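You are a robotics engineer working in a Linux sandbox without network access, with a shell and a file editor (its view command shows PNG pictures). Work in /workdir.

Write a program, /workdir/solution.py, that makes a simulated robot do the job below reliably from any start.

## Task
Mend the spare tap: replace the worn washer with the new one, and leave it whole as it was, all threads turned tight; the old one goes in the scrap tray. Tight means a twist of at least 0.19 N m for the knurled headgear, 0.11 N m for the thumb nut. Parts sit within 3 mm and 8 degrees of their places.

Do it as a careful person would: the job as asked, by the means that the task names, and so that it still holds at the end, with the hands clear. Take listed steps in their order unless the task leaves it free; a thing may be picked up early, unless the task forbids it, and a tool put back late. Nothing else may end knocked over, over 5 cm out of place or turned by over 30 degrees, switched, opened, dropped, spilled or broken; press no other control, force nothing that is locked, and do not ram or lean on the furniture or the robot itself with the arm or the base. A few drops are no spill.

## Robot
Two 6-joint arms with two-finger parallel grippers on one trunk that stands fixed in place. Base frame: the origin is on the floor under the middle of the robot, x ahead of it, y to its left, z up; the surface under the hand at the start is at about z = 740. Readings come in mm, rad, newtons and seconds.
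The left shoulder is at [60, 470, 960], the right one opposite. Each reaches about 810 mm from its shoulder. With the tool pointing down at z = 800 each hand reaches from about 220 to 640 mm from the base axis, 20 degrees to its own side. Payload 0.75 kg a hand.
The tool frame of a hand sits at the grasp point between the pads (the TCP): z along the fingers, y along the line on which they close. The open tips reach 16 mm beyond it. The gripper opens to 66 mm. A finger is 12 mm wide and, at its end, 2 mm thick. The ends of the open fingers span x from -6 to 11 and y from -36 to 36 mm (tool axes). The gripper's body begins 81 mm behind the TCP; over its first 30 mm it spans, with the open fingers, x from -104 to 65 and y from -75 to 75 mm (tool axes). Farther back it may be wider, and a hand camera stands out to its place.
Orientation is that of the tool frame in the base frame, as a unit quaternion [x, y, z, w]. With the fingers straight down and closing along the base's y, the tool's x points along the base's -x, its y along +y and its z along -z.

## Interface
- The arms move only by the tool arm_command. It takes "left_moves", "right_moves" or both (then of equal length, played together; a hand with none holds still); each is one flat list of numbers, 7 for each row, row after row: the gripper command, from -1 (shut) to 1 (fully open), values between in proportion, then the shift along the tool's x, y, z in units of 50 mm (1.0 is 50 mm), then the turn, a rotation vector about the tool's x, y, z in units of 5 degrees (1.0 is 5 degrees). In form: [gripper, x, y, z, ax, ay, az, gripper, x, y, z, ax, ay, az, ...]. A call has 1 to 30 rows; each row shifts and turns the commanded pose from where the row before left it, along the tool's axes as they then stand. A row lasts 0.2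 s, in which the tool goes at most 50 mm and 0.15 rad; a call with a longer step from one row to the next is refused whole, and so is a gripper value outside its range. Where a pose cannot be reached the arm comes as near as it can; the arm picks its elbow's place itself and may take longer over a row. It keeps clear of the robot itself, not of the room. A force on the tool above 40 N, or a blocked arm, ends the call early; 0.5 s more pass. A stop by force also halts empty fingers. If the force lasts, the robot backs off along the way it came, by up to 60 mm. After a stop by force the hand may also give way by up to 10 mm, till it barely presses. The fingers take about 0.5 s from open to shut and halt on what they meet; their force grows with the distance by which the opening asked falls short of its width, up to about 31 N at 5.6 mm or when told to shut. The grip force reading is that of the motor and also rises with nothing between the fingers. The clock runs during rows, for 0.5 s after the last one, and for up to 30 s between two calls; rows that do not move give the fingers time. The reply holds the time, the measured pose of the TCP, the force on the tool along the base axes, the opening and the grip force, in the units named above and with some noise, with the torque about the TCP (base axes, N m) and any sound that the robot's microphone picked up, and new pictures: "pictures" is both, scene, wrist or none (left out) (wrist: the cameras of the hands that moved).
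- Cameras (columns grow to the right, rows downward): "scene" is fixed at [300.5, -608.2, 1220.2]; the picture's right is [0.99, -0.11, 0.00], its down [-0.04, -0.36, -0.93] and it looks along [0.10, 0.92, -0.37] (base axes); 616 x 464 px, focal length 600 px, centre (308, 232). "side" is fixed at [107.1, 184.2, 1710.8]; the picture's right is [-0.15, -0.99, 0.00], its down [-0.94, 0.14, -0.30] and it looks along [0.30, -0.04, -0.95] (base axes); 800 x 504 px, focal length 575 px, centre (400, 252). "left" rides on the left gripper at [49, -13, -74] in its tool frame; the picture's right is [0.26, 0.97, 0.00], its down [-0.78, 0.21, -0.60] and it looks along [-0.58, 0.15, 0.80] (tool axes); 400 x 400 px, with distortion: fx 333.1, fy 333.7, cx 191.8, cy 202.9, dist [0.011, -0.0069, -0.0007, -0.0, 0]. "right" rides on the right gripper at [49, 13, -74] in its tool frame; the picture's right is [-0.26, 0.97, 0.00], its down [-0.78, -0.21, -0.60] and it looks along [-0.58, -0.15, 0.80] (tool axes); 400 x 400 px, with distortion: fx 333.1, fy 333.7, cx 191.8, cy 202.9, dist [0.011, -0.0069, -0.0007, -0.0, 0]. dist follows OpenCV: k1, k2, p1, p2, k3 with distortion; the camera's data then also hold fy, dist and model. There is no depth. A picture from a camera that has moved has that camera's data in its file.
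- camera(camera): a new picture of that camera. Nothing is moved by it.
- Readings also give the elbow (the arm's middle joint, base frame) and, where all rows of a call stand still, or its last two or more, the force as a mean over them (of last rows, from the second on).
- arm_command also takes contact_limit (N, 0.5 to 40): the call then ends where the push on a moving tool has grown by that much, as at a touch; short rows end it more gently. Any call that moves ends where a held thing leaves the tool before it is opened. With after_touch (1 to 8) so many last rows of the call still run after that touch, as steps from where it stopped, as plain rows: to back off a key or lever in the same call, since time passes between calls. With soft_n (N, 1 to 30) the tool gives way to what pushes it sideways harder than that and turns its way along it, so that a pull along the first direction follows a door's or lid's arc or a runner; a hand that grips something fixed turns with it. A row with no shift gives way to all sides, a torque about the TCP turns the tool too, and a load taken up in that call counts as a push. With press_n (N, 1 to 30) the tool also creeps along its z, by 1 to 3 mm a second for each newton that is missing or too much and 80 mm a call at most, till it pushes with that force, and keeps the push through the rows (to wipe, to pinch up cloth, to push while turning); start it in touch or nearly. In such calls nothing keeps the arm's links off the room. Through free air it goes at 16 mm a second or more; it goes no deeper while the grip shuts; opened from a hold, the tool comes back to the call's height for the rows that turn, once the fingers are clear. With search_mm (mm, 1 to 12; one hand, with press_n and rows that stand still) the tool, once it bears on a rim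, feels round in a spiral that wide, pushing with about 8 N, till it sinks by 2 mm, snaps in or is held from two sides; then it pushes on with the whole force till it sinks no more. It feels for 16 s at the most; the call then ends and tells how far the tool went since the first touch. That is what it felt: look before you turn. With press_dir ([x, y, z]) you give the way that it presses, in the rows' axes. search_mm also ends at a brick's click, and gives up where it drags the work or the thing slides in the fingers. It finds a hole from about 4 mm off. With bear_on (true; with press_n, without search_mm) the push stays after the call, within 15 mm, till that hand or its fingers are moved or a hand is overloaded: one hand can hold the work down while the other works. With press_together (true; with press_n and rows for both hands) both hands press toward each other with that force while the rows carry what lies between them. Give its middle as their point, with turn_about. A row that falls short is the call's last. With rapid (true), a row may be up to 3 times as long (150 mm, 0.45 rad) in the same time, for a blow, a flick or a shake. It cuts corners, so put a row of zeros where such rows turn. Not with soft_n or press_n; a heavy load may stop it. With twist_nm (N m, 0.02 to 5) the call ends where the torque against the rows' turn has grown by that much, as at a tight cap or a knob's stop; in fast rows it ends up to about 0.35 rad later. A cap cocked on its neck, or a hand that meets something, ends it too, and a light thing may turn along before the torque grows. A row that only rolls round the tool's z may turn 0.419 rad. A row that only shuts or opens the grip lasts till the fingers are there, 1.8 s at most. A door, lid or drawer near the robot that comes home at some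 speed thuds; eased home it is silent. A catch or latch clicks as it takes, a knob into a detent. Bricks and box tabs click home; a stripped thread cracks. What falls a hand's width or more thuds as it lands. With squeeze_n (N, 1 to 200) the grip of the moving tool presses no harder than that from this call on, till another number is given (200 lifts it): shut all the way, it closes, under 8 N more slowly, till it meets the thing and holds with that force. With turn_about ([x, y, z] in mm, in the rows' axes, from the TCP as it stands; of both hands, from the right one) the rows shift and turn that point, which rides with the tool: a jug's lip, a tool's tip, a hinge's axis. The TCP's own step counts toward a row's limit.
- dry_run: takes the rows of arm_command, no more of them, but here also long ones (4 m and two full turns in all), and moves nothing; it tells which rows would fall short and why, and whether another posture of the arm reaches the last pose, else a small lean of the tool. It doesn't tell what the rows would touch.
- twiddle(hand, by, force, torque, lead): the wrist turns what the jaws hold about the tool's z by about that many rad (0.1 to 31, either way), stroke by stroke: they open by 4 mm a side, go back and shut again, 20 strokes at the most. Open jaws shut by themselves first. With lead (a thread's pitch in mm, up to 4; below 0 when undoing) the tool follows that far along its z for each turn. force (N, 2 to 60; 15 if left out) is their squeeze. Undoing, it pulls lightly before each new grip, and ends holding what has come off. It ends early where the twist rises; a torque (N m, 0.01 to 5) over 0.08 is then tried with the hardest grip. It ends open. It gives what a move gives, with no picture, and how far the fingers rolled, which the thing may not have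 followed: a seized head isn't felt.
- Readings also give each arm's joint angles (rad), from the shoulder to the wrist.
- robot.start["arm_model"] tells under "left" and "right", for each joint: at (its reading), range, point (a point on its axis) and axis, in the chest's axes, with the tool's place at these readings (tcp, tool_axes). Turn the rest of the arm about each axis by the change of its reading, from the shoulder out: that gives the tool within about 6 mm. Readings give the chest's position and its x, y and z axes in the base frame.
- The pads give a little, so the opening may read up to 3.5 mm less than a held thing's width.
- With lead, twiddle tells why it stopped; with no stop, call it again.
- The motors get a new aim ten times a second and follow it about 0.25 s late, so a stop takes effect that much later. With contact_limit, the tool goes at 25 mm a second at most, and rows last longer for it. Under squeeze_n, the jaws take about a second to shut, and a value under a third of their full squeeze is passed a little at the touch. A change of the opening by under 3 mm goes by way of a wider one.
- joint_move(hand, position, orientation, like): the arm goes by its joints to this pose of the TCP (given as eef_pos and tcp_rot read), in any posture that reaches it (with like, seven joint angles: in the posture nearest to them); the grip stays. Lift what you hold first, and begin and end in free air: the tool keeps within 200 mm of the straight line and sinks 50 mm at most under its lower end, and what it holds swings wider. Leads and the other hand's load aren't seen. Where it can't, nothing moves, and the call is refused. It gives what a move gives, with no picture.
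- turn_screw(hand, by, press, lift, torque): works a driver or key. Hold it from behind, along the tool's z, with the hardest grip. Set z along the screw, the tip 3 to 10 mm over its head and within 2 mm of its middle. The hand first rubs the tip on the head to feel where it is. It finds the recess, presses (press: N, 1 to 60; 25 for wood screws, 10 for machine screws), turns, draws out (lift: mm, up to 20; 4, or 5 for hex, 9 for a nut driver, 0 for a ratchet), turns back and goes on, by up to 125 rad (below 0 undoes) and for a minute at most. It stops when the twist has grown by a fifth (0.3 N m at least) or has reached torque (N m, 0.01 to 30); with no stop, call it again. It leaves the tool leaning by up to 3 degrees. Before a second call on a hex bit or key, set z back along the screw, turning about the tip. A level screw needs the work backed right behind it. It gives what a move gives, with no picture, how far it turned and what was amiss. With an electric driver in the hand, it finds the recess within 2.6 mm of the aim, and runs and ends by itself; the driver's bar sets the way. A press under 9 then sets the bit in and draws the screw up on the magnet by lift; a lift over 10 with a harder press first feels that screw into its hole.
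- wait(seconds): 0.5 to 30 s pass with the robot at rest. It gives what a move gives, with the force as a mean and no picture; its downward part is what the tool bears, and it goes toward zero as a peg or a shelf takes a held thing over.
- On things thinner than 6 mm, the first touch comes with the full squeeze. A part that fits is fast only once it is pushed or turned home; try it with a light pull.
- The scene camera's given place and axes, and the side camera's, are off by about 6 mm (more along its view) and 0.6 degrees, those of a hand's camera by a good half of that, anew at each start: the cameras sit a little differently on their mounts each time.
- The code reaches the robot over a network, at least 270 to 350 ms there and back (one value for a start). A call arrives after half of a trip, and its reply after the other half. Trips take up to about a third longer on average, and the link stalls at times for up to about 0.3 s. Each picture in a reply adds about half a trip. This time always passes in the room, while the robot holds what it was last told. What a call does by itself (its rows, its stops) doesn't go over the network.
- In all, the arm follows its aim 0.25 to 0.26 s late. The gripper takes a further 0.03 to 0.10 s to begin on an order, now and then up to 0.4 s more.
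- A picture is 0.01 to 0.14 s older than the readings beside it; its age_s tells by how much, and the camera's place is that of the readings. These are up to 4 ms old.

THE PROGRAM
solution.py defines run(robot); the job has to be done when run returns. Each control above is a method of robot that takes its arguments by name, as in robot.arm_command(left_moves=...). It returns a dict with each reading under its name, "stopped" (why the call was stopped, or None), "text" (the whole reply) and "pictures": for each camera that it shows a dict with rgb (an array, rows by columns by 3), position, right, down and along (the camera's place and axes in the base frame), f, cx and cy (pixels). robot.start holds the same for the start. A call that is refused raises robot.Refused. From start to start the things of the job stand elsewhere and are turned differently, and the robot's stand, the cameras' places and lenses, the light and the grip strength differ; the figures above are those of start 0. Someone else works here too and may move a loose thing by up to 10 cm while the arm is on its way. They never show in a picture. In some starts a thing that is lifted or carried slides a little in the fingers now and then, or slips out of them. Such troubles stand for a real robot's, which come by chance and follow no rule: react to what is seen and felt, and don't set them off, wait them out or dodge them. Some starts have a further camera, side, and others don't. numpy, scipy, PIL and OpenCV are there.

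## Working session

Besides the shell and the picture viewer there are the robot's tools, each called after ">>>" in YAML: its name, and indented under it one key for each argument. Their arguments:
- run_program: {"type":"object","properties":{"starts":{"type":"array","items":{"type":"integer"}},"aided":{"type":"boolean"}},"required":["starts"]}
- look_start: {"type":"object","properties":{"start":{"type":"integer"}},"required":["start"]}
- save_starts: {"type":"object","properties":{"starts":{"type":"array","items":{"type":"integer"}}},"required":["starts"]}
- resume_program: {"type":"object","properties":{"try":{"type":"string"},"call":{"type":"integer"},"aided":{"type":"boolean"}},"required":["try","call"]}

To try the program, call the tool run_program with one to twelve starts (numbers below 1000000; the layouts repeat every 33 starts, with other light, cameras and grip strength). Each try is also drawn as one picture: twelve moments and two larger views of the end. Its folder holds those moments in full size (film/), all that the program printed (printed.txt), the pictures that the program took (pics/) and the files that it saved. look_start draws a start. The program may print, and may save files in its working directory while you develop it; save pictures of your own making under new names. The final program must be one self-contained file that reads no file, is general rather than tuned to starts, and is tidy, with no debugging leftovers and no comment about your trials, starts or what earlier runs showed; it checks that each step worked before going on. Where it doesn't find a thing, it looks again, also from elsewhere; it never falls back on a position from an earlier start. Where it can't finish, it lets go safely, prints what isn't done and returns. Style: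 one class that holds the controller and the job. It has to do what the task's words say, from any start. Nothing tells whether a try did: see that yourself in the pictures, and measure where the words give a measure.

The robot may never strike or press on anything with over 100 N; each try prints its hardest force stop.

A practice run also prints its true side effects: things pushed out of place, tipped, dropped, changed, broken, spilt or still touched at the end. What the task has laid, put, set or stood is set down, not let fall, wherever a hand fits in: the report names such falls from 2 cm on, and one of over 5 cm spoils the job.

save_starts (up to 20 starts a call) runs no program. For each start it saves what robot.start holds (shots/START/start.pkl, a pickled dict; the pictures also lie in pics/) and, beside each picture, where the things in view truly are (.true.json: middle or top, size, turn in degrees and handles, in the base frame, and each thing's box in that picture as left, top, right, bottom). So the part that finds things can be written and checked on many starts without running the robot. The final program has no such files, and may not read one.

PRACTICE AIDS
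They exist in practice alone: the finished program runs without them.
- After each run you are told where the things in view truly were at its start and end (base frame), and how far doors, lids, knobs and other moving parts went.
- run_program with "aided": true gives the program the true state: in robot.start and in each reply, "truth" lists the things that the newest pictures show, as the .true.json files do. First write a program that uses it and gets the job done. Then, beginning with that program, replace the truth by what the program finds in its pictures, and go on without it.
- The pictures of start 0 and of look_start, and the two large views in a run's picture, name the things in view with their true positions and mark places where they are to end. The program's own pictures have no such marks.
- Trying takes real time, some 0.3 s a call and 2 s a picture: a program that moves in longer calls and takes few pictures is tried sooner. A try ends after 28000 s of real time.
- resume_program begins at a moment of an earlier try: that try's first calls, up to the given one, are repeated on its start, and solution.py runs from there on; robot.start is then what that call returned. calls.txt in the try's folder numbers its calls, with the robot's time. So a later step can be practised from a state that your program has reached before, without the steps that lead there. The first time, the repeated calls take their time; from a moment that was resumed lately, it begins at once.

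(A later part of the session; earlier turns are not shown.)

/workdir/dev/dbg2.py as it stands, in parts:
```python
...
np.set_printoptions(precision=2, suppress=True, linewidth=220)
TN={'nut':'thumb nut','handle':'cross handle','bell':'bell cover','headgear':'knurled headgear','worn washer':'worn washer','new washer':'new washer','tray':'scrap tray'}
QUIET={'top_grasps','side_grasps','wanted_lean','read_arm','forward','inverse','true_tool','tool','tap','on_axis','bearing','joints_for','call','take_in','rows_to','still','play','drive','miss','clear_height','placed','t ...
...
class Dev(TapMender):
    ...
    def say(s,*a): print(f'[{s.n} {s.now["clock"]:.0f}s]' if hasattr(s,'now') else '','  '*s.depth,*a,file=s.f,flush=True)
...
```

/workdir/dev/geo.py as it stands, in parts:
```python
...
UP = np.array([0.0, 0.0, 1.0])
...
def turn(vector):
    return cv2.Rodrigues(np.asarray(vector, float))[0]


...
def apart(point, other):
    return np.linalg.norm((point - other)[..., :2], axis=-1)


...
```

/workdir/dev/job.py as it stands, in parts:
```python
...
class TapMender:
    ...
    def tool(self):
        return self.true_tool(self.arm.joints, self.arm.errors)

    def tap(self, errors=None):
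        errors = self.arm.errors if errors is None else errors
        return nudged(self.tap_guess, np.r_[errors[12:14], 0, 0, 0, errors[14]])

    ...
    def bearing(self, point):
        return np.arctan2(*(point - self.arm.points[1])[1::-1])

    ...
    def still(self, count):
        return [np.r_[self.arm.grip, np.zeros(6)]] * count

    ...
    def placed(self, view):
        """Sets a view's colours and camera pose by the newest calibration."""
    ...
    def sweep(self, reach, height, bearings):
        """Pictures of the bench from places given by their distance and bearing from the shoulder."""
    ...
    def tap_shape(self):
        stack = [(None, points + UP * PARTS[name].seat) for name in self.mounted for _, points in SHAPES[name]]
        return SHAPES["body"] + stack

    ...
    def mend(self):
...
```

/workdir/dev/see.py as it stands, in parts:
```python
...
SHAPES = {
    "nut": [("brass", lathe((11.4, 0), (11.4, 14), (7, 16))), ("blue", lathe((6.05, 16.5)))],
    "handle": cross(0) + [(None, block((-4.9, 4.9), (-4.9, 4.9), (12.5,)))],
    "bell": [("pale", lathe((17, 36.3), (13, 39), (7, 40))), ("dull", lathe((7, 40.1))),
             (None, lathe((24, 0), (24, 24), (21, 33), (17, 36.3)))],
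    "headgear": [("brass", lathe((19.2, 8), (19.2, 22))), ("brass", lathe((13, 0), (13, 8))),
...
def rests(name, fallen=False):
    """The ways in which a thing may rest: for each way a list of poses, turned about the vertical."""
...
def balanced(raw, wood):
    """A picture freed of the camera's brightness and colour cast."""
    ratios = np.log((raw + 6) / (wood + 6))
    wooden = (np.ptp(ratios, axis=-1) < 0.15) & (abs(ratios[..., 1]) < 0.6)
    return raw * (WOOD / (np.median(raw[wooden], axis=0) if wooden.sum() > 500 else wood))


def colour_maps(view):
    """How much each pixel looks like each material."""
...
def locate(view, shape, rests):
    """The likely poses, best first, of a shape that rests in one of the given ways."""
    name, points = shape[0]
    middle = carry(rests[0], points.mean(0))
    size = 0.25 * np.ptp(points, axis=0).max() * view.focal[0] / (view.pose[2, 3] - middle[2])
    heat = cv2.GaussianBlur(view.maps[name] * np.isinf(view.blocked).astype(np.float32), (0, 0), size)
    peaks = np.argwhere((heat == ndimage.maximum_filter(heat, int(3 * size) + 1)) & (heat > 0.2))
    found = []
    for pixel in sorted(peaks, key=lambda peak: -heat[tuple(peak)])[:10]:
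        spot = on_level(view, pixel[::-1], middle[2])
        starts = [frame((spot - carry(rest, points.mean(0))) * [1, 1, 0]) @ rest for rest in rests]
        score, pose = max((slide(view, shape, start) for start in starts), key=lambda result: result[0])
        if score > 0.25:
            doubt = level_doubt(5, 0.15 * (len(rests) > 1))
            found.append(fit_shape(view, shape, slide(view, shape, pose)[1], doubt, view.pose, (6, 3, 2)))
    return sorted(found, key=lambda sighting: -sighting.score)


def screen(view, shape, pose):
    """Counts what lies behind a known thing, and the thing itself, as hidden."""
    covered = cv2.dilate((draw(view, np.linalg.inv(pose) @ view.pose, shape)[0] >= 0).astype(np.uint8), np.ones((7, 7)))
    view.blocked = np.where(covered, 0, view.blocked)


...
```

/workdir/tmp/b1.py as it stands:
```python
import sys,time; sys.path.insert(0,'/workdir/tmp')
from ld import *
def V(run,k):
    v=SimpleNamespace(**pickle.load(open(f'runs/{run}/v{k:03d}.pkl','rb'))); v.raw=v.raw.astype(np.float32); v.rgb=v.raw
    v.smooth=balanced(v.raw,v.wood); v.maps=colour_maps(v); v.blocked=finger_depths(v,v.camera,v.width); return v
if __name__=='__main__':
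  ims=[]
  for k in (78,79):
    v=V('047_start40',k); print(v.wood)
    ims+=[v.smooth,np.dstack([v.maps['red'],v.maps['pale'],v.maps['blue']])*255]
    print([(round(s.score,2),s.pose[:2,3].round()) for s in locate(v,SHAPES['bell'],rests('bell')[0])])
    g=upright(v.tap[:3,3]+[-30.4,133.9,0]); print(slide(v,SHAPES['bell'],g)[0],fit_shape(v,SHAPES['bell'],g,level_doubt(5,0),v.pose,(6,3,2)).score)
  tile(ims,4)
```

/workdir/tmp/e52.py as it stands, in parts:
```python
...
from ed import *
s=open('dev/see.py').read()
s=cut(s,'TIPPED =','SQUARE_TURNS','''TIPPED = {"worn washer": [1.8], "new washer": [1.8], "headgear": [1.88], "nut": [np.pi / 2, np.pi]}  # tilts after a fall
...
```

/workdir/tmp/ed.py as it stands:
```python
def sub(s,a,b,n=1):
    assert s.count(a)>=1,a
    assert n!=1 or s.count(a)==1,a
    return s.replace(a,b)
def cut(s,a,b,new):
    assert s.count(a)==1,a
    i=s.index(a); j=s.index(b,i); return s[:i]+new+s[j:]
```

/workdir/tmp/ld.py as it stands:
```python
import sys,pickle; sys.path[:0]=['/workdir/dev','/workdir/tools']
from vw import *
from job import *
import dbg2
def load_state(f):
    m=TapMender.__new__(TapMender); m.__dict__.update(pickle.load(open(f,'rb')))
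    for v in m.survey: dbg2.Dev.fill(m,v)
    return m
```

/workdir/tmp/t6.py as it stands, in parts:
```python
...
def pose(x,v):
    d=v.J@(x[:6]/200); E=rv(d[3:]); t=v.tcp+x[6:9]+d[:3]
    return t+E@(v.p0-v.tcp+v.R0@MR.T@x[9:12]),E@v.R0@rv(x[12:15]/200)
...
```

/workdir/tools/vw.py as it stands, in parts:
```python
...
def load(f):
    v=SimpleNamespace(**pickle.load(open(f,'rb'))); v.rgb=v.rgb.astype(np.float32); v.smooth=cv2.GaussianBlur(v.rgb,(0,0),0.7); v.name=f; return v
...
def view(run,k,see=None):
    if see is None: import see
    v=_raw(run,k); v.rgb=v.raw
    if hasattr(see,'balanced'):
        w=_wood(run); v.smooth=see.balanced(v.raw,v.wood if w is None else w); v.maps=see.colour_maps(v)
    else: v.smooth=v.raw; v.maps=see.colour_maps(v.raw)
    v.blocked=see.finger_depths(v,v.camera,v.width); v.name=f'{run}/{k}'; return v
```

View /workdir/tmp/a.png

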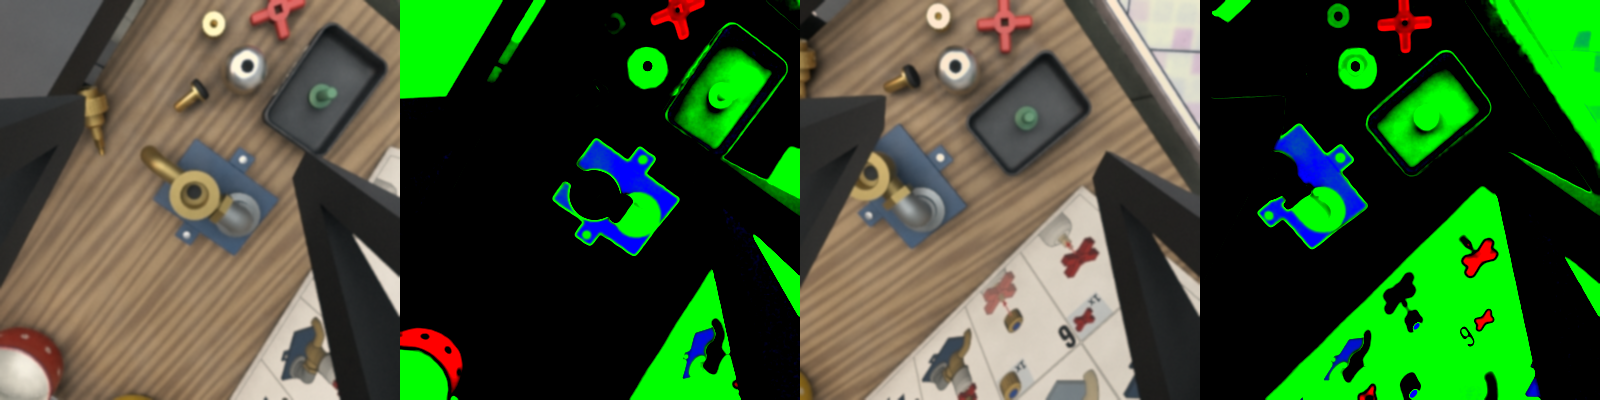

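```bash
cd /workdir && cp dev/see.py tmp/see_047.py && cat > tmp/e53.py <<'E'
import sys; sys.path.insert(0,'/workdir/tmp')
from ed import *
s=open('dev/see.py').read()
s=sub(s,'''    heat = cv2.GaussianBlur(view.maps[name] * np.isinf(view.blocked).astype(np.float32), (0, 0), size)
    peaks = np.argwhere((heat == ndimage.maximum_filter(heat, int(3 * size) + 1)) & (heat > 0.2))
''','''    colour = view.maps[name] * np.isinf(view.blocked).astype(np.float32)
    heat = cv2.GaussianBlur(colour, (0, 0), size) - 0.7 * cv2.GaussianBlur(colour, (0, 0), 3 * size)
    peaks = np.argwhere((heat == ndimage.maximum_filter(heat, int(3 * size) + 1)) & (heat > 0.13))
''')
open('dev/see.py','w').write(s)
E
python3 tmp/e53.py; cat > tmp/surv.py <<'E'
"""surv.py names runs:views ... : best true / best false score per run and name, for dev/see and an older module"""
import sys,re,glob,importlib; sys.path.insert(0,'/workdir/tmp')
from ld import *
from multiprocessing import Pool
import see, dbg2
def V(run,k,S):
    v=SimpleNamespace(**pickle.load(open(f'runs/{run}/v{k:03d}.pkl','rb'))); v.raw=v.raw.astype(np.float32); v.rgb=v.raw
    last=pickle.load(open(f'runs/{run}/'+sorted(glob.glob(f'runs/{run}/v*.pkl'))[-1].split('/')[-1],'rb'))
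    v.smooth=S.balanced(v.raw,last['wood']); v.maps=S.colour_maps(v); return v
def one(a):
    run,mod=a; S=importlib.import_module(mod); st=sorted(glob.glob(f'runs/{run}/state_*.pkl'),key=lambda f:int(f.split('_')[-1][:-4]))[0]
    m=load_state(st); out={}
    tt={t['name']:t for t in m.t0}
    R=turn(UP*(m.bearing(m.tap()[:3,3])-m.bearing(m.true_tap)))
    for name in ('tap','tray','new washer'):
        if name!='tap' and dbg2.TN[name] not in tt: truth=m.places[name][:3,3]
        else: truth=m.tap()[:3,3] if name=='tap' else m.tap()[:3,3]+R@(np.array(tt[dbg2.TN[name]]['centre'])-m.true_tap)
        good=[];bad=[0]
        for v in m.survey[:5]:
            m.placed(v)
            if name!='tap': screen(v,m.tap_shape(),m.tap())
            ss=S.locate(v,SHAPES[name],rests(name)[0])
            good.append(max([s.score for s in ss if apart(s.pose[:3,3],truth)<15]+[0])); bad+=[s.score for s in ss if apart(s.pose[:3,3],truth)>=15]
        out[name]=(round(max(good),2),sum(g>0.55 for g in good),round(max(bad),2))
    return run,mod,out
if __name__=='__main__':
    runs=[r[5:] for r in sorted(glob.glob(sys.argv[1]))]
    for r in Pool(2).map(one,[(r,m) for r in runs for m in sys.argv[2:]]): print(*r)
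E
time python3 tmp/surv.py 'runs/044*' see_047 see | sed 's/np.int64//g'; python3 tmp/b1.py
```

```text
044_start31 see_047 {'tap': (0.82, 2, 0.04), 'tray': (0.97, 4, 0.47), 'new washer': (0.93, 3, 0)}
044_start31 see {'tap': (0.82, 2, 0.04), 'tray': (0.97, 4, 0.47), 'new washer': (0.93, 3, 0)}
044_start40 see_047 {'tap': (0.8, 2, 0), 'tray': (0.97, 4, 0.5), 'new washer': (0.91, 2, 0)}
044_start40 see {'tap': (0.8, 2, 0), 'tray': (0.97, 4, 0.5), 'new washer': (0.91, 2, 0)}
044_start46 see_047 {'tap': (0.8, 2, 0), 'tray': (0.97, 2, 0.35), 'new washer': (0.67, 2, 0)}
044_start46 see {'tap': (0.8, 2, 0), 'tray': (0.97, 2, 0.31), 'new washer': (0.67, 2, 0)}
044_start55 see_047 {'tap': (0.8, 3, 0), 'tray': (0.99, 3, 0.43), 'new washer': (0.92, 3, 0)}
044_start55 see {'tap': (0.8, 3, 0), 'tray': (0.99, 3, 0.43), 'new washer': (0.92, 3, 0)}
044_start62 see_047 {'tap': (0.82, 2, 0), 'tray': (0.98, 4, 0.43), 'new washer': (0.92, 2, 0)}
044_start62 see {'tap': (0.82, 2, 0), 'tray': (0.98, 4, 0.43), 'new washer': (0.92, 2, 0)}
044_start63 see_047 {'tap': (0.83, 2, 0), 'tray': (0.97, 2, 0.71), 'new washer': (0.92, 3, 0)}
044_start63 see {'tap': (0.83, 2, 0), 'tray': (0.97, 2, 0.71), 'new washer': (0.92, 3, 0)}
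044_start65 see_047 {'tap': (0.77, 2, 0), 'tray': (0.99, 4, 0.34), 'new washer': (0.88, 2, 0)}
044_start65 see {'tap': (0.77, 2, 0), 'tray': (0.99, 4, 0.41), 'new washer': (0.88, 2, 0)}
044_start75 see_047 {'tap': (0.83, 2, 0), 'tray': (0.96, 3, 0.41), 'new washer': (0.47, 0, 0)}
044_start75 see {'tap': (0.83, 2, 0), 'tray': (0.96, 3, 0.41), 'new washer': (0.47, 0, 0)}
044_start77 see_047 {'tap': (0.82, 3, 0), 'tray': (0.97, 4, 0.41), 'new washer': (0.94, 3, 0)}
044_start77 see {'tap': (0.82, 3, 0), 'tray': (0.97, 4, 0.41), 'new washer': (0.94, 3, 0)}
044_start84 see_047 {'tap': (0.8, 2, 0), 'tray': (0.98, 4, 0.4), 'new washer': (0.92, 2, 0)}
044_start84 see {'tap': (0.8, 2, 0), 'tray': (0.98, 4, 0.4), 'new washer': (0.92, 2, 0)}
044_start88 see_047 {'tap': (0.86, 2, 0), 'tray': (0.96, 3, 0.43), 'new washer': (0.95, 3, 0)}
044_start88 see {'tap': (0.86, 2, 0), 'tray': (0.96, 3, 0.43), 'new washer': (0.95, 3, 0)}
044_start93 see_047 {'tap': (0.79, 2, 0), 'tray': (0.93, 3, 0.46), 'new washer': (0.76, 3, 0)}
044_start93 see {'tap': (0.79, 2, 0), 'tray': (0.93, 3, 0.46), 'new washer': (0.76, 3, 0)}
[108.91 108.72  95.69]
[(0.65, array([302., 240.])), (0.0, array([456., 281.])), (0.0, array([406.,  82.])), (0.0, array([465.,  92.])), (0.0, array([398., 344.])), (0.0, array([485., -54.])), (0.0, array([ 266., -151.])), (0.0, array([177., 126.])), (0.0, array([170., 206.]))]
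0.7119491696357727 0.6559010818388958
[108.91 108.72  95.69]
[(0.63, array([303., 241.])), (0.0, array([174., 171.])), (0.0, array([417.,  52.])), (0.0, array([458., 261.])), (0.0, array([399., 352.])), (0.0, array([495., 363.])), (0.0, array([487., -77.])), (0.0, array([499., 123.])), (0.0, array([341., 209.]))]
0.6995163559913635 0.633092529852072
real	0m54.425s
user	1m42.848s
sys	0m2.341s
```

```bash
cd /workdir && cat > dev/dbg3.py <<'E'
from dbg2 import *
class Drop(Dev):
    plan=None; extra=True
    def play(s,rows,**o):
        if s.plan and s.held==s.plan[0] and getattr(s,'phase',None)==s.plan[1] and len(rows)>=8 and s.tool()[2,3]>850 and np.abs(np.array(rows)[:,1:3]).sum()>1.0:
            rows=[r.copy() for r in rows]; i=max(2,int((len(rows)-3)*s.plan[2]))
            for r in rows[i:i+2]: r[0]=min(1,(PARTS[s.held].width+9)/33-1)
            rows+=s.still(4); s.say('INJECT',s.plan); s.plan=None
        return super().play(rows,**o)
    def take_off(s,name):
        s.phase='off'; r=super().take_off(name)
        if name=='worn washer' and s.extra:
            s.extra=False; keep=list(s.survey); s.say('EXTRA',s.k+1)
            for reach,height in SWEEPS[:2]: list(s.sweep(reach,height,s.bearing(s.tap()[:3,3])+np.array([0,0.28,-0.28,-0.56,0.56])))
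            s.survey=keep; s.say('EXTRAEND',s.k)
        return r
    def put_on(s,name):
        s.phase='on'; return super().put_on(name)
def run(robot,plans={},extra=True):
    e=Drop(robot); e.plan=plans.get(int(os.getcwd().split('start')[-1])); e.extra=extra
    try: e.mend()
    except Exception: e.say(traceback.format_exc()); print(traceback.format_exc()[-600:])
    print('calls',e.n,'looks',e.k,'clock',e.now['clock'])
E
cat > solution.py <<'E'
import sys; sys.path.insert(0,'/workdir/dev')
import dbg3
P={41:('worn washer','off',.5),42:('worn washer','off',.8),43:('worn washer','off',.35),44:('new washer','on',.2),45:('new washer','on',.4),47:('headgear','off',.7),48:('headgear','on',.25),49:('nut','off',.7),50:('nut','on',.3),51:('handle','off',.6),52:('bell','off',.7),53:('new washer','on',.3)}
def run(robot): dbg3.run(robot,P)
E
grep -n "^class\|def play" dev/dbg2.py; cat tools/ev.sh
```

```text
17:class Dev(TapMender):
#!/bin/bash
for d in "$@"; do echo -n "$(basename $d): "; grep -E "> offer|< goes_on|X (take_off|put_on|get_bear|withdraw)|> search|!!|Traceback" $d/log.txt | grep -v "torque grew" | sed -E 's/.*> offer (new )?/|/; s/.*goes_on True.*/T/; s/.*goes_on False.*/f/; s/^\[([0-9]+).*> search (.*)/search@\1(\2)/; s/^\[([0-9]+).*X [a-z_]+ (.*)/X@\1(\2)/; s/^\[([0-9]+).*!!(.{60}).*/!!@\1\2/' | tr '\n' ' '; tail -1 $d/printed.txt; done
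```

>>> run_program:
  starts: [41,42,43,44,45,47,48,49,50,51,52,53]
  aided: true

```text
start 41: the program ran to its end; ended at 1749 s after 641 calls; force stops 0; side effects: none; picture: runs/048_start41/film.png
truly, at the start (base frame, mm): new washer middle [289.0, -33.0, 759.0], turned -42.0 degrees; bell cover middle [336.0, 100.0, 838.0], turned -90.0 degrees; cross handle middle [336.0, 100.0, 870.0], turned -90.0 degrees; thumb nut middle [336.0, 100.0, 885.0], turned -90.0 degrees; scrap top [391.0, 265.0, 744.0], turned -88.0 degrees; scrap tray middle [391.0, 265.0, 753.0], turned -88.0 degrees; red tin middle [291.0, -235.0, 763.0], turned 0.0 degrees; yellow tin middle [471.0, -235.0, 763.0], turned 0.0 degrees; tap leaflet middle [612.0, 85.0, 873.0], turned -95.0 degrees; rice rack middle [331.0, -375.0, 755.0], turned -90.0 degrees
truly, at the end (base frame, mm): new washer middle [336.0, 100.0, 817.0], turned -15.0 degrees; bell cover middle [249.0, 15.0, 760.0], turned -13.0 degrees; cross handle middle [287.0, 270.0, 746.0], turned 46.0 degrees; knurled headgear middle [336.0, 100.0, 848.0], turned -93.0 degrees; thumb nut middle [289.0, 234.0, 748.0], turned -15.0 degrees; worn washer middle [392.0, 264.0, 763.0], turned -164.0 degrees; scrap top [403.0, 262.0, 744.0], turned -89.0 degrees; scrap tray middle [403.0, 262.0, 753.0], turned -89.0 degrees; long spoon middle [234.0, -451.0, 757.0], turned -90.0 degrees; spoon rest middle [234.0, -448.0, 748.0], turned -90.0 degrees; rice rack middle [331.0, -375.0, 755.0], turned -90.0 degrees; divider middle [341.0, -541.0, 755.0], turned -30.0 degrees; red tin middle [291.0, -235.0, 763.0], turned 0.0 degrees; tiffin frame middle [446.0, -450.0, 820.0], turned -90.0 degrees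; tap leaflet middle [612.0, 85.0, 873.0], turned -95.0 degrees; yellow tin middle [471.0, -235.0, 763.0], turned 0.0 degrees
Setback: the worn washer slipped in the fingers.
Setback: the bell needs a better grip.
Setback: the bell is not where it was seen.
Setback: the bell is not where it was seen.
Setback: the bell is not where it was seen.
Setback: the bell is not where it was seen.
Setback: the bell is not where it was seen.
Setback: the bell is not where it was seen.
Setback: the bell is not where it was seen.
Stopped because a step keeps failing. Not done: fitting the bell, fitting the handle, fitting the nut.
calls 641 looks 140 clock 1748.8

start 42: the program ran to its end; ended at 1321 s after 578 calls; force stops 0; side effects: none; picture: runs/048_start42/film.png
truly, at the start (base frame, mm): new washer middle [268.0, 58.0, 759.0], turned 90.0 degrees; bell cover middle [386.0, 150.0, 838.0], turned -90.0 degrees; cross handle middle [386.0, 150.0, 870.0], turned -90.0 degrees; thumb nut middle [386.0, 150.0, 885.0], turned -90.0 degrees; scrap top [441.0, 315.0, 744.0], turned -88.0 degrees; red tin middle [341.0, -185.0, 763.0], turned 0.0 degrees; scrap tray middle [441.0, 315.0, 753.0], turned -88.0 degrees; yellow tin middle [521.0, -185.0, 763.0], turned 0.0 degrees; rice rack middle [381.0, -325.0, 755.0], turned -90.0 degrees; tap leaflet middle [681.0, 148.0, 873.0], turned -89.0 degrees
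truly, at the end (base frame, mm): new washer middle [386.0, 149.0, 817.0], turned 139.0 degrees; bell cover middle [387.0, 149.0, 838.0], turned -120.0 degrees; cross handle middle [386.0, 150.0, 870.0], turned -171.0 degrees; thumb nut middle [386.0, 150.0, 885.0], turned 54.0 degrees; worn washer middle [426.0, 328.0, 763.0], turned -44.0 degrees; scrap top [426.0, 325.0, 744.0], turned -77.0 degrees; scrap tray middle [426.0, 325.0, 753.0], turned -77.0 degrees; long spoon middle [284.0, -401.0, 757.0], turned -90.0 degrees; spoon rest middle [284.0, -398.0, 748.0], turned -90.0 degrees; divider middle [391.0, -491.0, 755.0], turned -30.0 degrees; rice rack middle [381.0, -325.0, 755.0], turned -90.0 degrees; tiffin frame middle [496.0, -400.0, 820.0], turned -90.0 degrees; red tin middle [341.0, -185.0, 763.0], turned 0.0 degrees
Setback: the worn washer slipped in the fingers.
The tap is mended.
calls 578 looks 83 clock 1321.2

start 43: the program ran to its end; ended at 2142 s after 956 calls; force stops 0; side effects: none; picture: runs/048_start43/film.png
truly, at the start (base frame, mm): new washer middle [348.0, -4.0, 759.0], turned -83.0 degrees; bell cover middle [386.0, 100.0, 838.0], turned -90.0 degrees; cross handle middle [386.0, 100.0, 870.0], turned -90.0 degrees; knurled headgear middle [386.0, 100.0, 848.0], turned -90.0 degrees; thumb nut middle [386.0, 100.0, 885.0], turned -90.0 degrees; scrap top [441.0, 265.0, 744.0], turned -88.0 degrees; red tin middle [341.0, -235.0, 763.0], turned 0.0 degrees; scrap tray middle [441.0, 265.0, 753.0], turned -88.0 degrees; tap leaflet middle [629.0, 121.0, 873.0], turned -88.0 degrees; yellow tin middle [521.0, -235.0, 763.0], turned 0.0 degrees; rice rack middle [381.0, -375.0, 755.0], turned -90.0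 degrees
truly, at the end (base frame, mm): new washer middle [386.0, 99.0, 817.0], turned -73.0 degrees; bell cover middle [387.0, 99.0, 838.0], turned -89.0 degrees; cross handle middle [386.0, 100.0, 870.0], turned -90.0 degrees; knurled headgear middle [386.0, 100.0, 848.0], turned -90.0 degrees; thumb nut middle [386.0, 100.0, 885.0], turned 67.0 degrees; worn washer middle [463.0, 266.0, 763.0], turned -57.0 degrees; scrap top [441.0, 265.0, 744.0], turned -88.0 degrees; scrap tray middle [441.0, 265.0, 753.0], turned -88.0 degrees; long spoon middle [284.0, -451.0, 757.0], turned -90.0 degrees; spoon rest middle [284.0, -448.0, 748.0], turned -90.0 degrees; rice rack middle [381.0, -375.0, 755.0], turned -90.0 degrees; red tin middle [341.0, -235.0, 763.0], turned 0.0 degrees; divider middle [391.0, -541.0, 755.0], turned -30.0 degrees; tap leaflet middle [629.0, 121.0, 873.0], turned -88.0 degrees; tiffin frame middle [496.0, -450.0, 820.0], turned -90.0 degrees
Setback: the worn washer slipped in the fingers.
Setback: the handle does not go on.
Setback: the handle does not go on.
Setback: the handle needs a better grip.
Setback: the handle needs a better grip.
Setback: the handle needs a better grip.
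The tap is mended.
calls 956 looks 140 clock 2142.0

start 44: the program ran to its end; ended at 795 s after 342 calls; force stops 0; side effects: none; picture: runs/048_start44/film.png
truly, at the start (base frame, mm): new washer middle [401.0, 10.0, 759.0], turned -33.0 degrees; bell cover middle [336.0, 100.0, 838.0], turned -90.0 degrees; cross handle middle [336.0, 100.0, 870.0], turned -90.0 degrees; thumb nut middle [336.0, 100.0, 885.0], turned -90.0 degrees; scrap top [391.0, 265.0, 744.0], turned -88.0 degrees; scrap tray middle [391.0, 265.0, 753.0], turned -88.0 degrees; red tin middle [291.0, -235.0, 763.0], turned 0.0 degrees; yellow tin middle [471.0, -235.0, 763.0], turned 0.0 degrees; tap leaflet middle [629.0, 86.0, 873.0], turned -97.0 degrees
truly, at the end (base frame, mm): new washer middle [478.0, 60.0, 750.0], turned -58.0 degrees; bell cover middle [497.0, 297.0, 760.0], turned -146.0 degrees; cross handle middle [289.0, 244.0, 762.0], turned -90.0 degrees; knurled headgear middle [290.0, 15.0, 778.0], turned 137.0 degrees; thumb nut middle [288.0, 242.0, 748.0], turned 74.0 degrees; worn washer middle [392.0, 265.0, 763.0], turned -68.0 degrees; scrap top [391.0, 265.0, 744.0], turned -88.0 degrees; scrap tray middle [391.0, 265.0, 753.0], turned -88.0 degrees; long spoon middle [234.0, -451.0, 757.0], turned -90.0 degrees; spoon rest middle [234.0, -448.0, 748.0], turned -90.0 degrees; rice rack middle [331.0, -375.0, 755.0], turned -90.0 degrees; divider middle [341.0, -541.0, 755.0], turned -30.0 degrees; red tin middle [291.0, -235.0, 763.0], turned 0.0 degrees; tiffin frame middle [446.0, -450.0, 820.0], turned -90.0 degrees; tap leaflet middle [629.0, 86.0, 873.0], turned -97.0 degrees; yellow tin middle [471.0, -235.0, 763.0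], turned 0.0 degrees
Setback: the new washer slipped in the fingers.
Setback: a place is out of reach.
Setback: a place is out of reach.
Setback: a place is out of reach.
Setback: a place is out of reach.
Setback: a place is out of reach.
Setback: a place is out of reach.
Setback: a place is out of reach.
Stopped because a step keeps failing. Not done: fitting the new washer, fitting the headgear, fitting the bell, fitting the handle, fitting the nut.
calls 342 looks 73 clock 794.8

start 45: the program ran to its end; ended at 1314 s after 588 calls; force stops 0; side effects: none; picture: runs/048_start45/film.png
truly, at the start (base frame, mm): new washer middle [372.0, 136.0, 759.0], turned 165.0 degrees; bell cover middle [436.0, 100.0, 838.0], turned -90.0 degrees; cross handle middle [436.0, 100.0, 870.0], turned -90.0 degrees; thumb nut middle [436.0, 100.0, 885.0], turned -90.0 degrees; scrap top [491.0, 265.0, 744.0], turned -88.0 degrees; red tin middle [391.0, -235.0, 763.0], turned 0.0 degrees; yellow tin middle [571.0, -235.0, 763.0], turned 0.0 degrees; tap leaflet middle [691.0, 118.0, 873.0], turned -97.0 degrees; scrap tray middle [491.0, 265.0, 753.0], turned -88.0 degrees; rice rack middle [431.0, -375.0, 755.0], turned -90.0 degrees
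truly, at the end (base frame, mm): new washer middle [436.0, 100.0, 817.0], turned 116.0 degrees; bell cover middle [437.0, 99.0, 838.0], turned -90.0 degrees; cross handle middle [436.0, 100.0, 870.0], turned -178.0 degrees; thumb nut middle [436.0, 100.0, 885.0], turned 54.0 degrees; worn washer middle [491.0, 263.0, 763.0], turned -71.0 degrees; scrap top [491.0, 265.0, 744.0], turned -88.0 degrees; scrap tray middle [491.0, 265.0, 753.0], turned -88.0 degrees; long spoon middle [334.0, -451.0, 757.0], turned -90.0 degrees; spoon rest middle [334.0, -448.0, 748.0], turned -90.0 degrees; rice rack middle [431.0, -375.0, 755.0], turned -90.0 degrees; red tin middle [391.0, -235.0, 763.0], turned 0.0 degrees; divider middle [441.0, -541.0, 755.0], turned -30.0 degrees; tiffin frame middle [546.0, -450.0, 820.0], turned -90.0 degrees
Setback: the new washer slipped in the fingers.
Setback: the new washer needs a better grip.
The tap is mended.
calls 588 looks 89 clock 1314.1

start 47: the program ran to its end; ended at 1372 s after 577 calls; force stops 0; side effects: none; picture: runs/048_start47/film.png
truly, at the start (base frame, mm): new washer middle [316.0, 21.0, 759.0], turned -55.0 degrees; bell cover middle [436.0, 100.0, 838.0], turned -90.0 degrees; cross handle middle [436.0, 100.0, 870.0], turned -90.0 degrees; thumb nut middle [436.0, 100.0, 885.0], turned -90.0 degrees; scrap top [491.0, 265.0, 744.0], turned -88.0 degrees; red tin middle [391.0, -235.0, 763.0], turned 0.0 degrees; scrap tray middle [491.0, 265.0, 753.0], turned -88.0 degrees; yellow tin middle [571.0, -235.0, 763.0], turned 0.0 degrees; rice rack middle [431.0, -375.0, 755.0], turned -90.0 degrees; tap leaflet middle [716.0, 110.0, 873.0], turned -80.0 degrees
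truly, at the end (base frame, mm): new washer middle [437.0, 99.0, 817.0], turned -36.0 degrees; bell cover middle [383.0, 295.0, 760.0], turned -73.0 degrees; cross handle middle [376.0, 233.0, 746.0], turned -38.0 degrees; knurled headgear middle [277.0, 122.0, 750.0], turned -26.0 degrees; thumb nut middle [379.0, 206.0, 748.0], turned -5.0 degrees; worn washer middle [490.0, 265.0, 763.0], turned -59.0 degrees; scrap top [492.0, 264.0, 744.0], turned -88.0 degrees; scrap tray middle [492.0, 264.0, 753.0], turned -88.0 degrees; long spoon middle [334.0, -451.0, 757.0], turned -90.0 degrees; spoon rest middle [334.0, -448.0, 748.0], turned -90.0 degrees; rice rack middle [431.0, -375.0, 755.0], turned -90.0 degrees; red tin middle [391.0, -235.0, 763.0], turned 0.0 degrees; divider middle [441.0, -541.0, 755.0], turned -30.0 degrees
Setback: the headgear slipped in the fingers.
Setback: the headgear needs a better grip.
Setback: the headgear needs a better grip.
Setback: the headgear needs a better grip.
Setback: the headgear needs a better grip.
Setback: the headgear needs a better grip.
Setback: the headgear needs a better grip.
Setback: the headgear needs a better grip.
Setback: the headgear needs a better grip.
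Stopped because a step keeps failing. Not done: fitting the headgear, fitting the bell, fitting the handle, fitting the nut.
calls 577 looks 110 clock 1371.7

start 48: the program ran to its end; ended at 1266 s after 570 calls; force stops 0; side effects: none; picture: runs/048_start48/film.png
truly, at the start (base frame, mm): new washer middle [405.0, -63.0, 759.0], turned -104.0 degrees; bell cover middle [336.0, 100.0, 838.0], turned -90.0 degrees; cross handle middle [336.0, 100.0, 870.0], turned -90.0 degrees; thumb nut middle [336.0, 100.0, 885.0], turned -90.0 degrees; scrap top [391.0, 265.0, 744.0], turned -88.0 degrees; red tin middle [291.0, -235.0, 763.0], turned 0.0 degrees; yellow tin middle [471.0, -235.0, 763.0], turned 0.0 degrees; scrap tray middle [391.0, 265.0, 753.0], turned -88.0 degrees; tap leaflet middle [679.0, 62.0, 873.0], turned -91.0 degrees; rice rack middle [331.0, -375.0, 755.0], turned -90.0 degrees
truly, at the end (base frame, mm): new washer middle [336.0, 99.0, 817.0], turned -101.0 degrees; bell cover middle [337.0, 99.0, 838.0], turned -89.0 degrees; cross handle middle [336.0, 100.0, 870.0], turned -14.0 degrees; thumb nut middle [336.0, 100.0, 885.0], turned 62.0 degrees; worn washer middle [392.0, 264.0, 763.0], turned -69.0 degrees; scrap top [390.0, 265.0, 744.0], turned -88.0 degrees; scrap tray middle [390.0, 265.0, 753.0], turned -88.0 degrees; long spoon middle [234.0, -451.0, 757.0], turned -90.0 degrees; spoon rest middle [234.0, -448.0, 748.0], turned -90.0 degrees; rice rack middle [331.0, -375.0, 755.0], turned -90.0 degrees; divider middle [341.0, -541.0, 755.0], turned -30.0 degrees; red tin middle [291.0, -235.0, 763.0], turned 0.0 degrees; tiffin frame middle [446.0, -450.0, 820.0], turned -90.0 degrees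; yellow tin middle [471.0, -235.0, 763.0], turned 0.0 degrees
Setback: the headgear slipped in the fingers.
The tap is mended.
calls 570 looks 77 clock 1266.2

start 49: the program ran to its end; ended at 1348 s after 599 calls; force stops 7, the hardest at 48 N; side effects: none; picture: runs/048_start49/film.png
truly, at the start (base frame, mm): new washer middle [477.0, -7.0, 759.0], turned 34.0 degrees; bell cover middle [336.0, 100.0, 838.0], turned -90.0 degrees; cross handle middle [336.0, 100.0, 870.0], turned -90.0 degrees; thumb nut middle [336.0, 100.0, 885.0], turned -90.0 degrees; scrap top [391.0, 265.0, 744.0], turned -88.0 degrees; scrap tray middle [391.0, 265.0, 753.0], turned -88.0 degrees; red tin middle [291.0, -235.0, 763.0], turned 0.0 degrees; tap leaflet middle [619.0, 124.0, 873.0], turned -90.0 degrees; yellow tin middle [471.0, -235.0, 763.0], turned 0.0 degrees
truly, at the end (base frame, mm): new washer middle [336.0, 99.0, 817.0], turned 1.0 degrees; bell cover middle [337.0, 99.0, 838.0], turned -90.0 degrees; cross handle middle [284.0, 149.0, 762.0], turned 153.0 degrees; knurled headgear middle [336.0, 100.0, 848.0], turned -89.0 degrees; thumb nut middle [283.0, 149.0, 748.0], turned -79.0 degrees; worn washer middle [392.0, 265.0, 763.0], turned -68.0 degrees; scrap top [392.0, 265.0, 744.0], turned -88.0 degrees; scrap tray middle [392.0, 265.0, 753.0], turned -88.0 degrees; long spoon middle [234.0, -451.0, 757.0], turned -90.0 degrees; spoon rest middle [234.0, -448.0, 748.0], turned -90.0 degrees; rice rack middle [331.0, -375.0, 755.0], turned -90.0 degrees; divider middle [341.0, -541.0, 755.0], turned -30.0 degrees; red tin middle [291.0, -235.0, 763.0], turned 0.0 degrees; tiffin frame middle [446.0, -450.0, 820.0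], turned -90.0 degrees; tap leaflet middle [619.0, 124.0, 873.0], turned -90.0 degrees; yellow tin middle [471.0, -235.0, 763.0], turned 0.0 degrees
Setback: the nut slipped in the fingers.
Setback: the handle needs a better grip.
Setback: the arm was stopped on its way.
Setback: the arm was stopped on its way.
Setback: the arm was stopped on its way.
Setback: the arm was stopped on its way.
Setback: the arm was stopped on its way.
Setback: the arm was stopped on its way.
Setback: the arm was stopped on its way.
Stopped because a step keeps failing. Not done: fitting the handle, fitting the nut.
calls 599 looks 106 clock 1347.7

start 50: the program ran to its end; ended at 1320 s after 569 calls; force stops 0; side effects: none; picture: runs/048_start50/film.png
truly, at the start (base frame, mm): new washer middle [233.0, 64.0, 759.0], turned 62.0 degrees; bell cover middle [336.0, 100.0, 838.0], turned -90.0 degrees; cross handle middle [336.0, 100.0, 870.0], turned -90.0 degrees; thumb nut middle [336.0, 100.0, 885.0], turned -90.0 degrees; scrap top [391.0, 265.0, 744.0], turned -88.0 degrees; scrap tray middle [391.0, 265.0, 753.0], turned -88.0 degrees; red tin middle [291.0, -235.0, 763.0], turned 0.0 degrees; tap leaflet middle [601.0, 130.0, 873.0], turned -83.0 degrees; yellow tin middle [471.0, -235.0, 763.0], turned 0.0 degrees
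truly, at the end (base frame, mm): new washer middle [336.0, 100.0, 817.0], turned 2.0 degrees; bell cover middle [337.0, 99.0, 838.0], turned -90.0 degrees; cross handle middle [336.0, 100.0, 870.0], turned -90.0 degrees; thumb nut middle [336.0, 100.0, 885.0], turned 138.0 degrees; worn washer middle [392.0, 264.0, 763.0], turned -98.0 degrees; scrap top [391.0, 265.0, 744.0], turned -88.0 degrees; scrap tray middle [391.0, 265.0, 753.0], turned -88.0 degrees; long spoon middle [234.0, -451.0, 757.0], turned -90.0 degrees; spoon rest middle [234.0, -448.0, 748.0], turned -90.0 degrees; rice rack middle [331.0, -375.0, 755.0], turned -90.0 degrees; divider middle [341.0, -541.0, 755.0], turned -30.0 degrees; red tin middle [291.0, -235.0, 763.0], turned 0.0 degrees; tap leaflet middle [601.0, 130.0, 873.0], turned -83.0 degrees; tiffin frame middle [446.0, -450.0, 820.0], turned -90.0 degrees; yellow tin middle [471.0, -235.0, 763.0], turned 0.0 degrees
Setback: the nut slipped in the fingers.
The tap is mended.
calls 569 looks 85 clock 1319.8

start 51: the program ran to its end; ended at 1382 s after 597 calls; force stops 0; side effects: none; picture: runs/048_start51/film.png
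truly, at the start (base frame, mm): new washer middle [368.0, -89.0, 759.0], turned -51.0 degrees; bell cover middle [336.0, 100.0, 838.0], turned -90.0 degrees; cross handle middle [336.0, 100.0, 870.0], turned -90.0 degrees; thumb nut middle [336.0, 100.0, 885.0], turned -90.0 degrees; scrap top [391.0, 265.0, 744.0], turned -88.0 degrees; red tin middle [291.0, -235.0, 763.0], turned 0.0 degrees; yellow tin middle [471.0, -235.0, 763.0], turned 0.0 degrees; scrap tray middle [391.0, 265.0, 753.0], turned -88.0 degrees; tap leaflet middle [619.0, 121.0, 873.0], turned -87.0 degrees; rice rack middle [331.0, -375.0, 755.0], turned -90.0 degrees
truly, at the end (base frame, mm): new washer middle [337.0, 99.0, 817.0], turned -43.0 degrees; bell cover middle [336.0, 100.0, 838.0], turned -86.0 degrees; cross handle middle [336.0, 100.0, 870.0], turned -177.0 degrees; thumb nut middle [336.0, 100.0, 885.0], turned 61.0 degrees; worn washer middle [390.0, 265.0, 763.0], turned -68.0 degrees; scrap top [392.0, 265.0, 744.0], turned -88.0 degrees; scrap tray middle [392.0, 265.0, 753.0], turned -88.0 degrees; long spoon middle [234.0, -451.0, 757.0], turned -90.0 degrees; spoon rest middle [234.0, -448.0, 748.0], turned -90.0 degrees; rice rack middle [331.0, -375.0, 755.0], turned -90.0 degrees; divider middle [341.0, -541.0, 755.0], turned -30.0 degrees; red tin middle [291.0, -235.0, 763.0], turned 0.0 degrees; tiffin frame middle [446.0, -450.0, 820.0], turned -90.0 degrees; tap leaflet middle [619.0, 121.0, 873.0], turned -87.0 degrees; yellow tin middle [471.0, -235.0, 763.0], turned 0.0 degrees
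Setback: the handle slipped in the fingers.
Setback: the handle needs a better grip.
The tap is mended.
calls 597 looks 84 clock 1382.1

start 52: the program did not end by itself; ended at 546 s after 258 calls; force stops 0; side effects: none; picture: runs/048_start52/film.png
truly, at the start (base frame, mm): new washer middle [299.0, 225.0, 759.0], turned -176.0 degrees; bell cover middle [336.0, 100.0, 838.0], turned -90.0 degrees; cross handle middle [336.0, 100.0, 870.0], turned -90.0 degrees; thumb nut middle [336.0, 100.0, 885.0], turned -90.0 degrees; scrap top [391.0, 265.0, 744.0], turned -88.0 degrees; scrap tray middle [391.0, 265.0, 753.0], turned -88.0 degrees; red tin middle [291.0, -235.0, 763.0], turned 0.0 degrees; yellow tin middle [471.0, -235.0, 763.0], turned 0.0 degrees; tap leaflet middle [665.0, 59.0, 873.0], turned -92.0 degrees
truly, at the end (base frame, mm): new washer middle [299.0, 225.0, 759.0], turned -176.0 degrees; bell cover middle [531.0, 223.0, 764.0], turned 48.0 degrees; cross handle middle [499.0, 310.0, 762.0], turned -34.0 degrees; knurled headgear middle [336.0, 100.0, 848.0], turned -90.0 degrees; thumb nut middle [498.0, 310.0, 748.0], turned -35.0 degrees; scrap top [385.0, 276.0, 744.0], turned -86.0 degrees; scrap tray middle [385.0, 276.0, 753.0], turned -86.0 degrees; long spoon middle [234.0, -451.0, 757.0], turned -90.0 degrees; spoon rest middle [234.0, -448.0, 748.0], turned -90.0 degrees; rice rack middle [331.0, -375.0, 755.0], turned -90.0 degrees; divider middle [341.0, -541.0, 755.0], turned -30.0 degrees; red tin middle [291.0, -235.0, 763.0], turned 0.0 degrees; tiffin frame middle [446.0, -450.0, 820.0], turned -90.0 degrees; yellow tin middle [471.0, -235.0, 763.0], turned 0.0 degrees
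Setback: the bell slipped in the fingers.
Setback: the bell is nowhere to be seen.
Setback: the bell is nowhere to be seen.
Setback: the bell is nowhere to be seen.

start 53: the program ran to its end; ended at 841 s after 372 calls; force stops 0; side effects: none; picture: runs/048_start53/film.png
truly, at the start (base frame, mm): new washer middle [358.0, -5.0, 759.0], turned -90.0 degrees; bell cover middle [336.0, 100.0, 838.0], turned -90.0 degrees; cross handle middle [336.0, 100.0, 870.0], turned -90.0 degrees; thumb nut middle [336.0, 100.0, 885.0], turned -90.0 degrees; scrap top [391.0, 265.0, 744.0], turned -88.0 degrees; red tin middle [291.0, -235.0, 763.0], turned 0.0 degrees; tap leaflet middle [603.0, 65.0, 873.0], turned -99.0 degrees; yellow tin middle [471.0, -235.0, 763.0], turned 0.0 degrees; scrap tray middle [391.0, 265.0, 753.0], turned -88.0 degrees
truly, at the end (base frame, mm): new washer middle [241.0, 152.0, 750.0], turned 134.0 degrees; bell cover middle [492.0, 308.0, 760.0], turned -161.0 degrees; cross handle middle [309.0, 246.0, 762.0], turned -13.0 degrees; knurled headgear middle [303.0, 317.0, 778.0], turned 167.0 degrees; thumb nut middle [308.0, 247.0, 748.0], turned -27.0 degrees; worn washer middle [392.0, 265.0, 763.0], turned -68.0 degrees; scrap top [391.0, 265.0, 744.0], turned -88.0 degrees; scrap tray middle [391.0, 265.0, 753.0], turned -88.0 degrees; long spoon middle [234.0, -451.0, 757.0], turned -90.0 degrees; spoon rest middle [234.0, -448.0, 748.0], turned -90.0 degrees; rice rack middle [331.0, -375.0, 755.0], turned -90.0 degrees; divider middle [341.0, -541.0, 755.0], turned -30.0 degrees; red tin middle [291.0, -235.0, 763.0], turned 0.0 degrees; tiffin frame middle [446.0, -450.0, 820.0], turned -90.0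 degrees; tap leaflet middle [603.0, 65.0, 873.0], turned -99.0 degrees; yellow tin middle [471.0, -235.0, 763.0], turned 0.0 degrees
Setback: the new washer slipped in the fingers.
Setback: the new washer needs a better grip.
Setback: the arm was stopped on its way.
Setback: the arm was stopped on its way.
Setback: the arm was stopped on its way.
Setback: the arm was stopped on its way.
Setback: the arm was stopped on its way.
Setback: the arm was stopped on its way.
Stopped because a step keeps failing. Not done: fitting the new washer, fitting the headgear, fitting the bell, fitting the handle, fitting the nut.
calls 372 looks 64 clock 841.2
```

```bash
cd /workdir; tail -12 runs/048_start52/log.txt | cut -c1-200; cat runs/048_start52/printed.txt; tail -3 runs/048_start52/calls.txt; df -h /workdir | tail -1; free -m; du -sh runs
```

```text
[252 535s]        · move [ 3.71  0.13 -0.11] [-0.12 -0.15  0.09] <[-32.2  181.5  251.15] y-50 l[-19.25  14.51]> j5 -0.27 F[-3.9  2.  -2.5] Mz 0.09 w 50.1
[253 535s]        · look 81 bell [194.3 124.1] z-7.0 y48.0 t90
[253 535s]        > spot view81 bell
[253 535s]        < spot {pose=<[189.12  95.74   0.  ] y-0 l[0. 0.]> score=0.00} 
[254 538s]        · move [-1.24 -2.23  2.5 ] [-0.54 -0.06 -0.23] <[-165.99   79.2   248.51] y-82 l[-8.72 22.8 ]> j5 -0.27 F[-2.7  5.5 -2.2] Mz 0.1 w 50.1
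[255 538s]        · look 82 bell [194.3 124.1] z-7.0 y48.0 t90
[255 538s]        > spot view82 bell
[255 538s]        < spot {pose=<[-126.5   203.74    0.  ] y-0 l[0. 0.]> score=0.00} 
[256 541s]        · move [-1.82  0.65 -0.48] [0.04 0.22 0.05] <[-250.97   56.74  251.54] y-98 l[-1.85 23.81]> j5 -0.27 F[-0.2  3.9 -0.6] Mz -0.04 w 50.1
[257 541s]        · look 83 bell [194.3 124.1] z-7.0 y48.0 t90
[257 541s]        > spot view83 bell
[257 541s]        < spot {pose=<[-102.4   137.91    0.  ] y-0 l[0. 0.]> score=0.00} 
Setback: the bell slipped in the fingers.
Setback: the bell is nowhere to be seen.
Setback: the bell is nowhere to be seen.
Setback: the bell is nowhere to be seen.
256 541.3 s arm_command
257 541.6 s camera
258 545.4 s arm_command
/dev/vda        252G   17G   65G  21% /
               total        used        free      shared  buff/cache   available
Mem:            3984         325        3713          13         138        3659
Swap:              0           0           0
15G	runs
```

```bash
cd /workdir && tools/ev.sh runs/048* | cut -c1-520
```

```text
048_start41: [204 495s]            !! arm_command {'heard': 'thud'} X@204(the worn washer slipped in the fingers) search@210(worn washer) |washer T |headgear T X@393(the bell needs a better grip) search@412(bell) search@418(bell) search@424(bell) search@430(bell) search@436(bell) X@439(the bell is not where it was seen) search@445(bell) search@451(bell) search@457(bell) search@463(bell) search@469(bell) X@472(the bell is not where it was seen) search@478(bell) search@484(bell) search@490(bell) search@496(bell) sear
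048_start42: search@33(new washer) [223 523s]            !! arm_command {'heard': 'thud'} X@223(the worn washer slipped in the fingers) search@229(worn washer) |washer T |headgear T |bell T |handle T |nut T calls 578 looks 83 clock 1321.2
048_start43: [207 494s]            !! arm_command {'heard': 'thud'} X@207(the worn washer slipped in the fingers) search@213(worn washer) |washer T |headgear T |bell T |handle f f f f f f f X@546(the handle does not go on) |handle f f f f f f f X@660(the handle does not go on) X@708(the handle needs a better grip) search@737(handle) X@754(the handle needs a better grip) search@784(handle) X@811(the handle needs a better grip) |handle T |nut T calls 956 looks 140 clock 2142.0
048_start44: |washer [256 593s]        !! arm_command {'heard': 'thud'} X@256(the new washer slipped in the fingers) search@262(new washer) search@276(new washer) search@292(new washer) search@308(new washer) X@320(a place is out of reach) X@323(a place is out of reach) X@326(a place is out of reach) X@329(a place is out of reach) X@332(a place is out of reach) X@335(a place is out of reach) X@338(a place is out of reach) calls 342 looks 73 clock 794.8
048_start45: |washer [257 575s]        !! arm_command {'heard': 'thud'} X@257(the new washer slipped in the fingers) search@263(new washer) X@288(the new washer needs a better grip) |washer T |headgear T |bell T |handle T |nut T calls 588 looks 89 clock 1314.1
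048_start47: [208 505s]            !! arm_command {'heard': 'thud'} X@208(the headgear slipped in the fingers) search@213(headgear) |washer T X@315(the headgear needs a better grip) X@354(the headgear needs a better grip) X@391(the headgear needs a better grip) X@427(the headgear needs a better grip) X@459(the headgear needs a better grip) X@492(the headgear needs a better grip) X@526(the headgear needs a better grip) X@559(the headgear needs a better grip) calls 577 looks 110 clock 1371.7
048_start48: |washer T |headgear [308 677s]        !! arm_command {'heard': 'thud'} X@308(the headgear slipped in the fingers) search@315(headgear) |headgear T |bell T |handle T |nut T calls 570 looks 77 clock 1266.2
048_start49: [90 222s]            !! arm_command {'heard': 'thud'} X@90(the nut slipped in the fingers) search@95(nut) |washer T |headgear T |bell T X@429(the handle needs a better grip) !!@466 arm_command {'stopped': 'stopped in row 5 (left hand): the  X@466(the arm was stopped on its way) !!@487 arm_command {'stopped': 'stopped in row 5 (left hand): the  X@487(the arm was stopped on its way) !!@508 arm_command {'stopped': 'stopped in row 6 (left hand): the  X@508(the arm was stopped on its way) !!@530 arm_command
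048_start50: search@33(new washer) |washer T |headgear T |bell T |handle T |nut [465 1070s]        !! arm_command {'heard': 'thud'} X@465(the nut slipped in the fingers) search@471(nut) |nut T calls 569 looks 85 clock 1319.8
048_start51: X@116(the handle slipped in the fingers) search@121(handle) |washer T |headgear T |bell f T X@445(the handle needs a better grip) |handle T |nut T calls 597 looks 84 clock 1382.1
048_start52: [131 309s]            !! arm_command {'heard': 'thud'} X@131(the bell slipped in the fingers) search@136(bell) X@166(the bell is nowhere to be seen) search@170(bell) X@200(the bell is nowhere to be seen) search@204(bell) X@235(the bell is nowhere to be seen) search@239(bell) Setback: the bell is nowhere to be seen.
048_start53: |washer [260 598s]        !! arm_command {'heard': 'thud'} X@260(the new washer slipped in the fingers) search@266(new washer) X@285(the new washer needs a better grip) !!@313 arm_command {'left hand out of reach, approached as far as  X@313(the arm was stopped on its way) !!@323 arm_command {'left hand out of reach, approached as far as  X@323(the arm was stopped on its way) !!@335 arm_command {'left hand out of reach, approached as far as  X@335(the arm was stopped on its way) !!@346 arm_command {'le
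```

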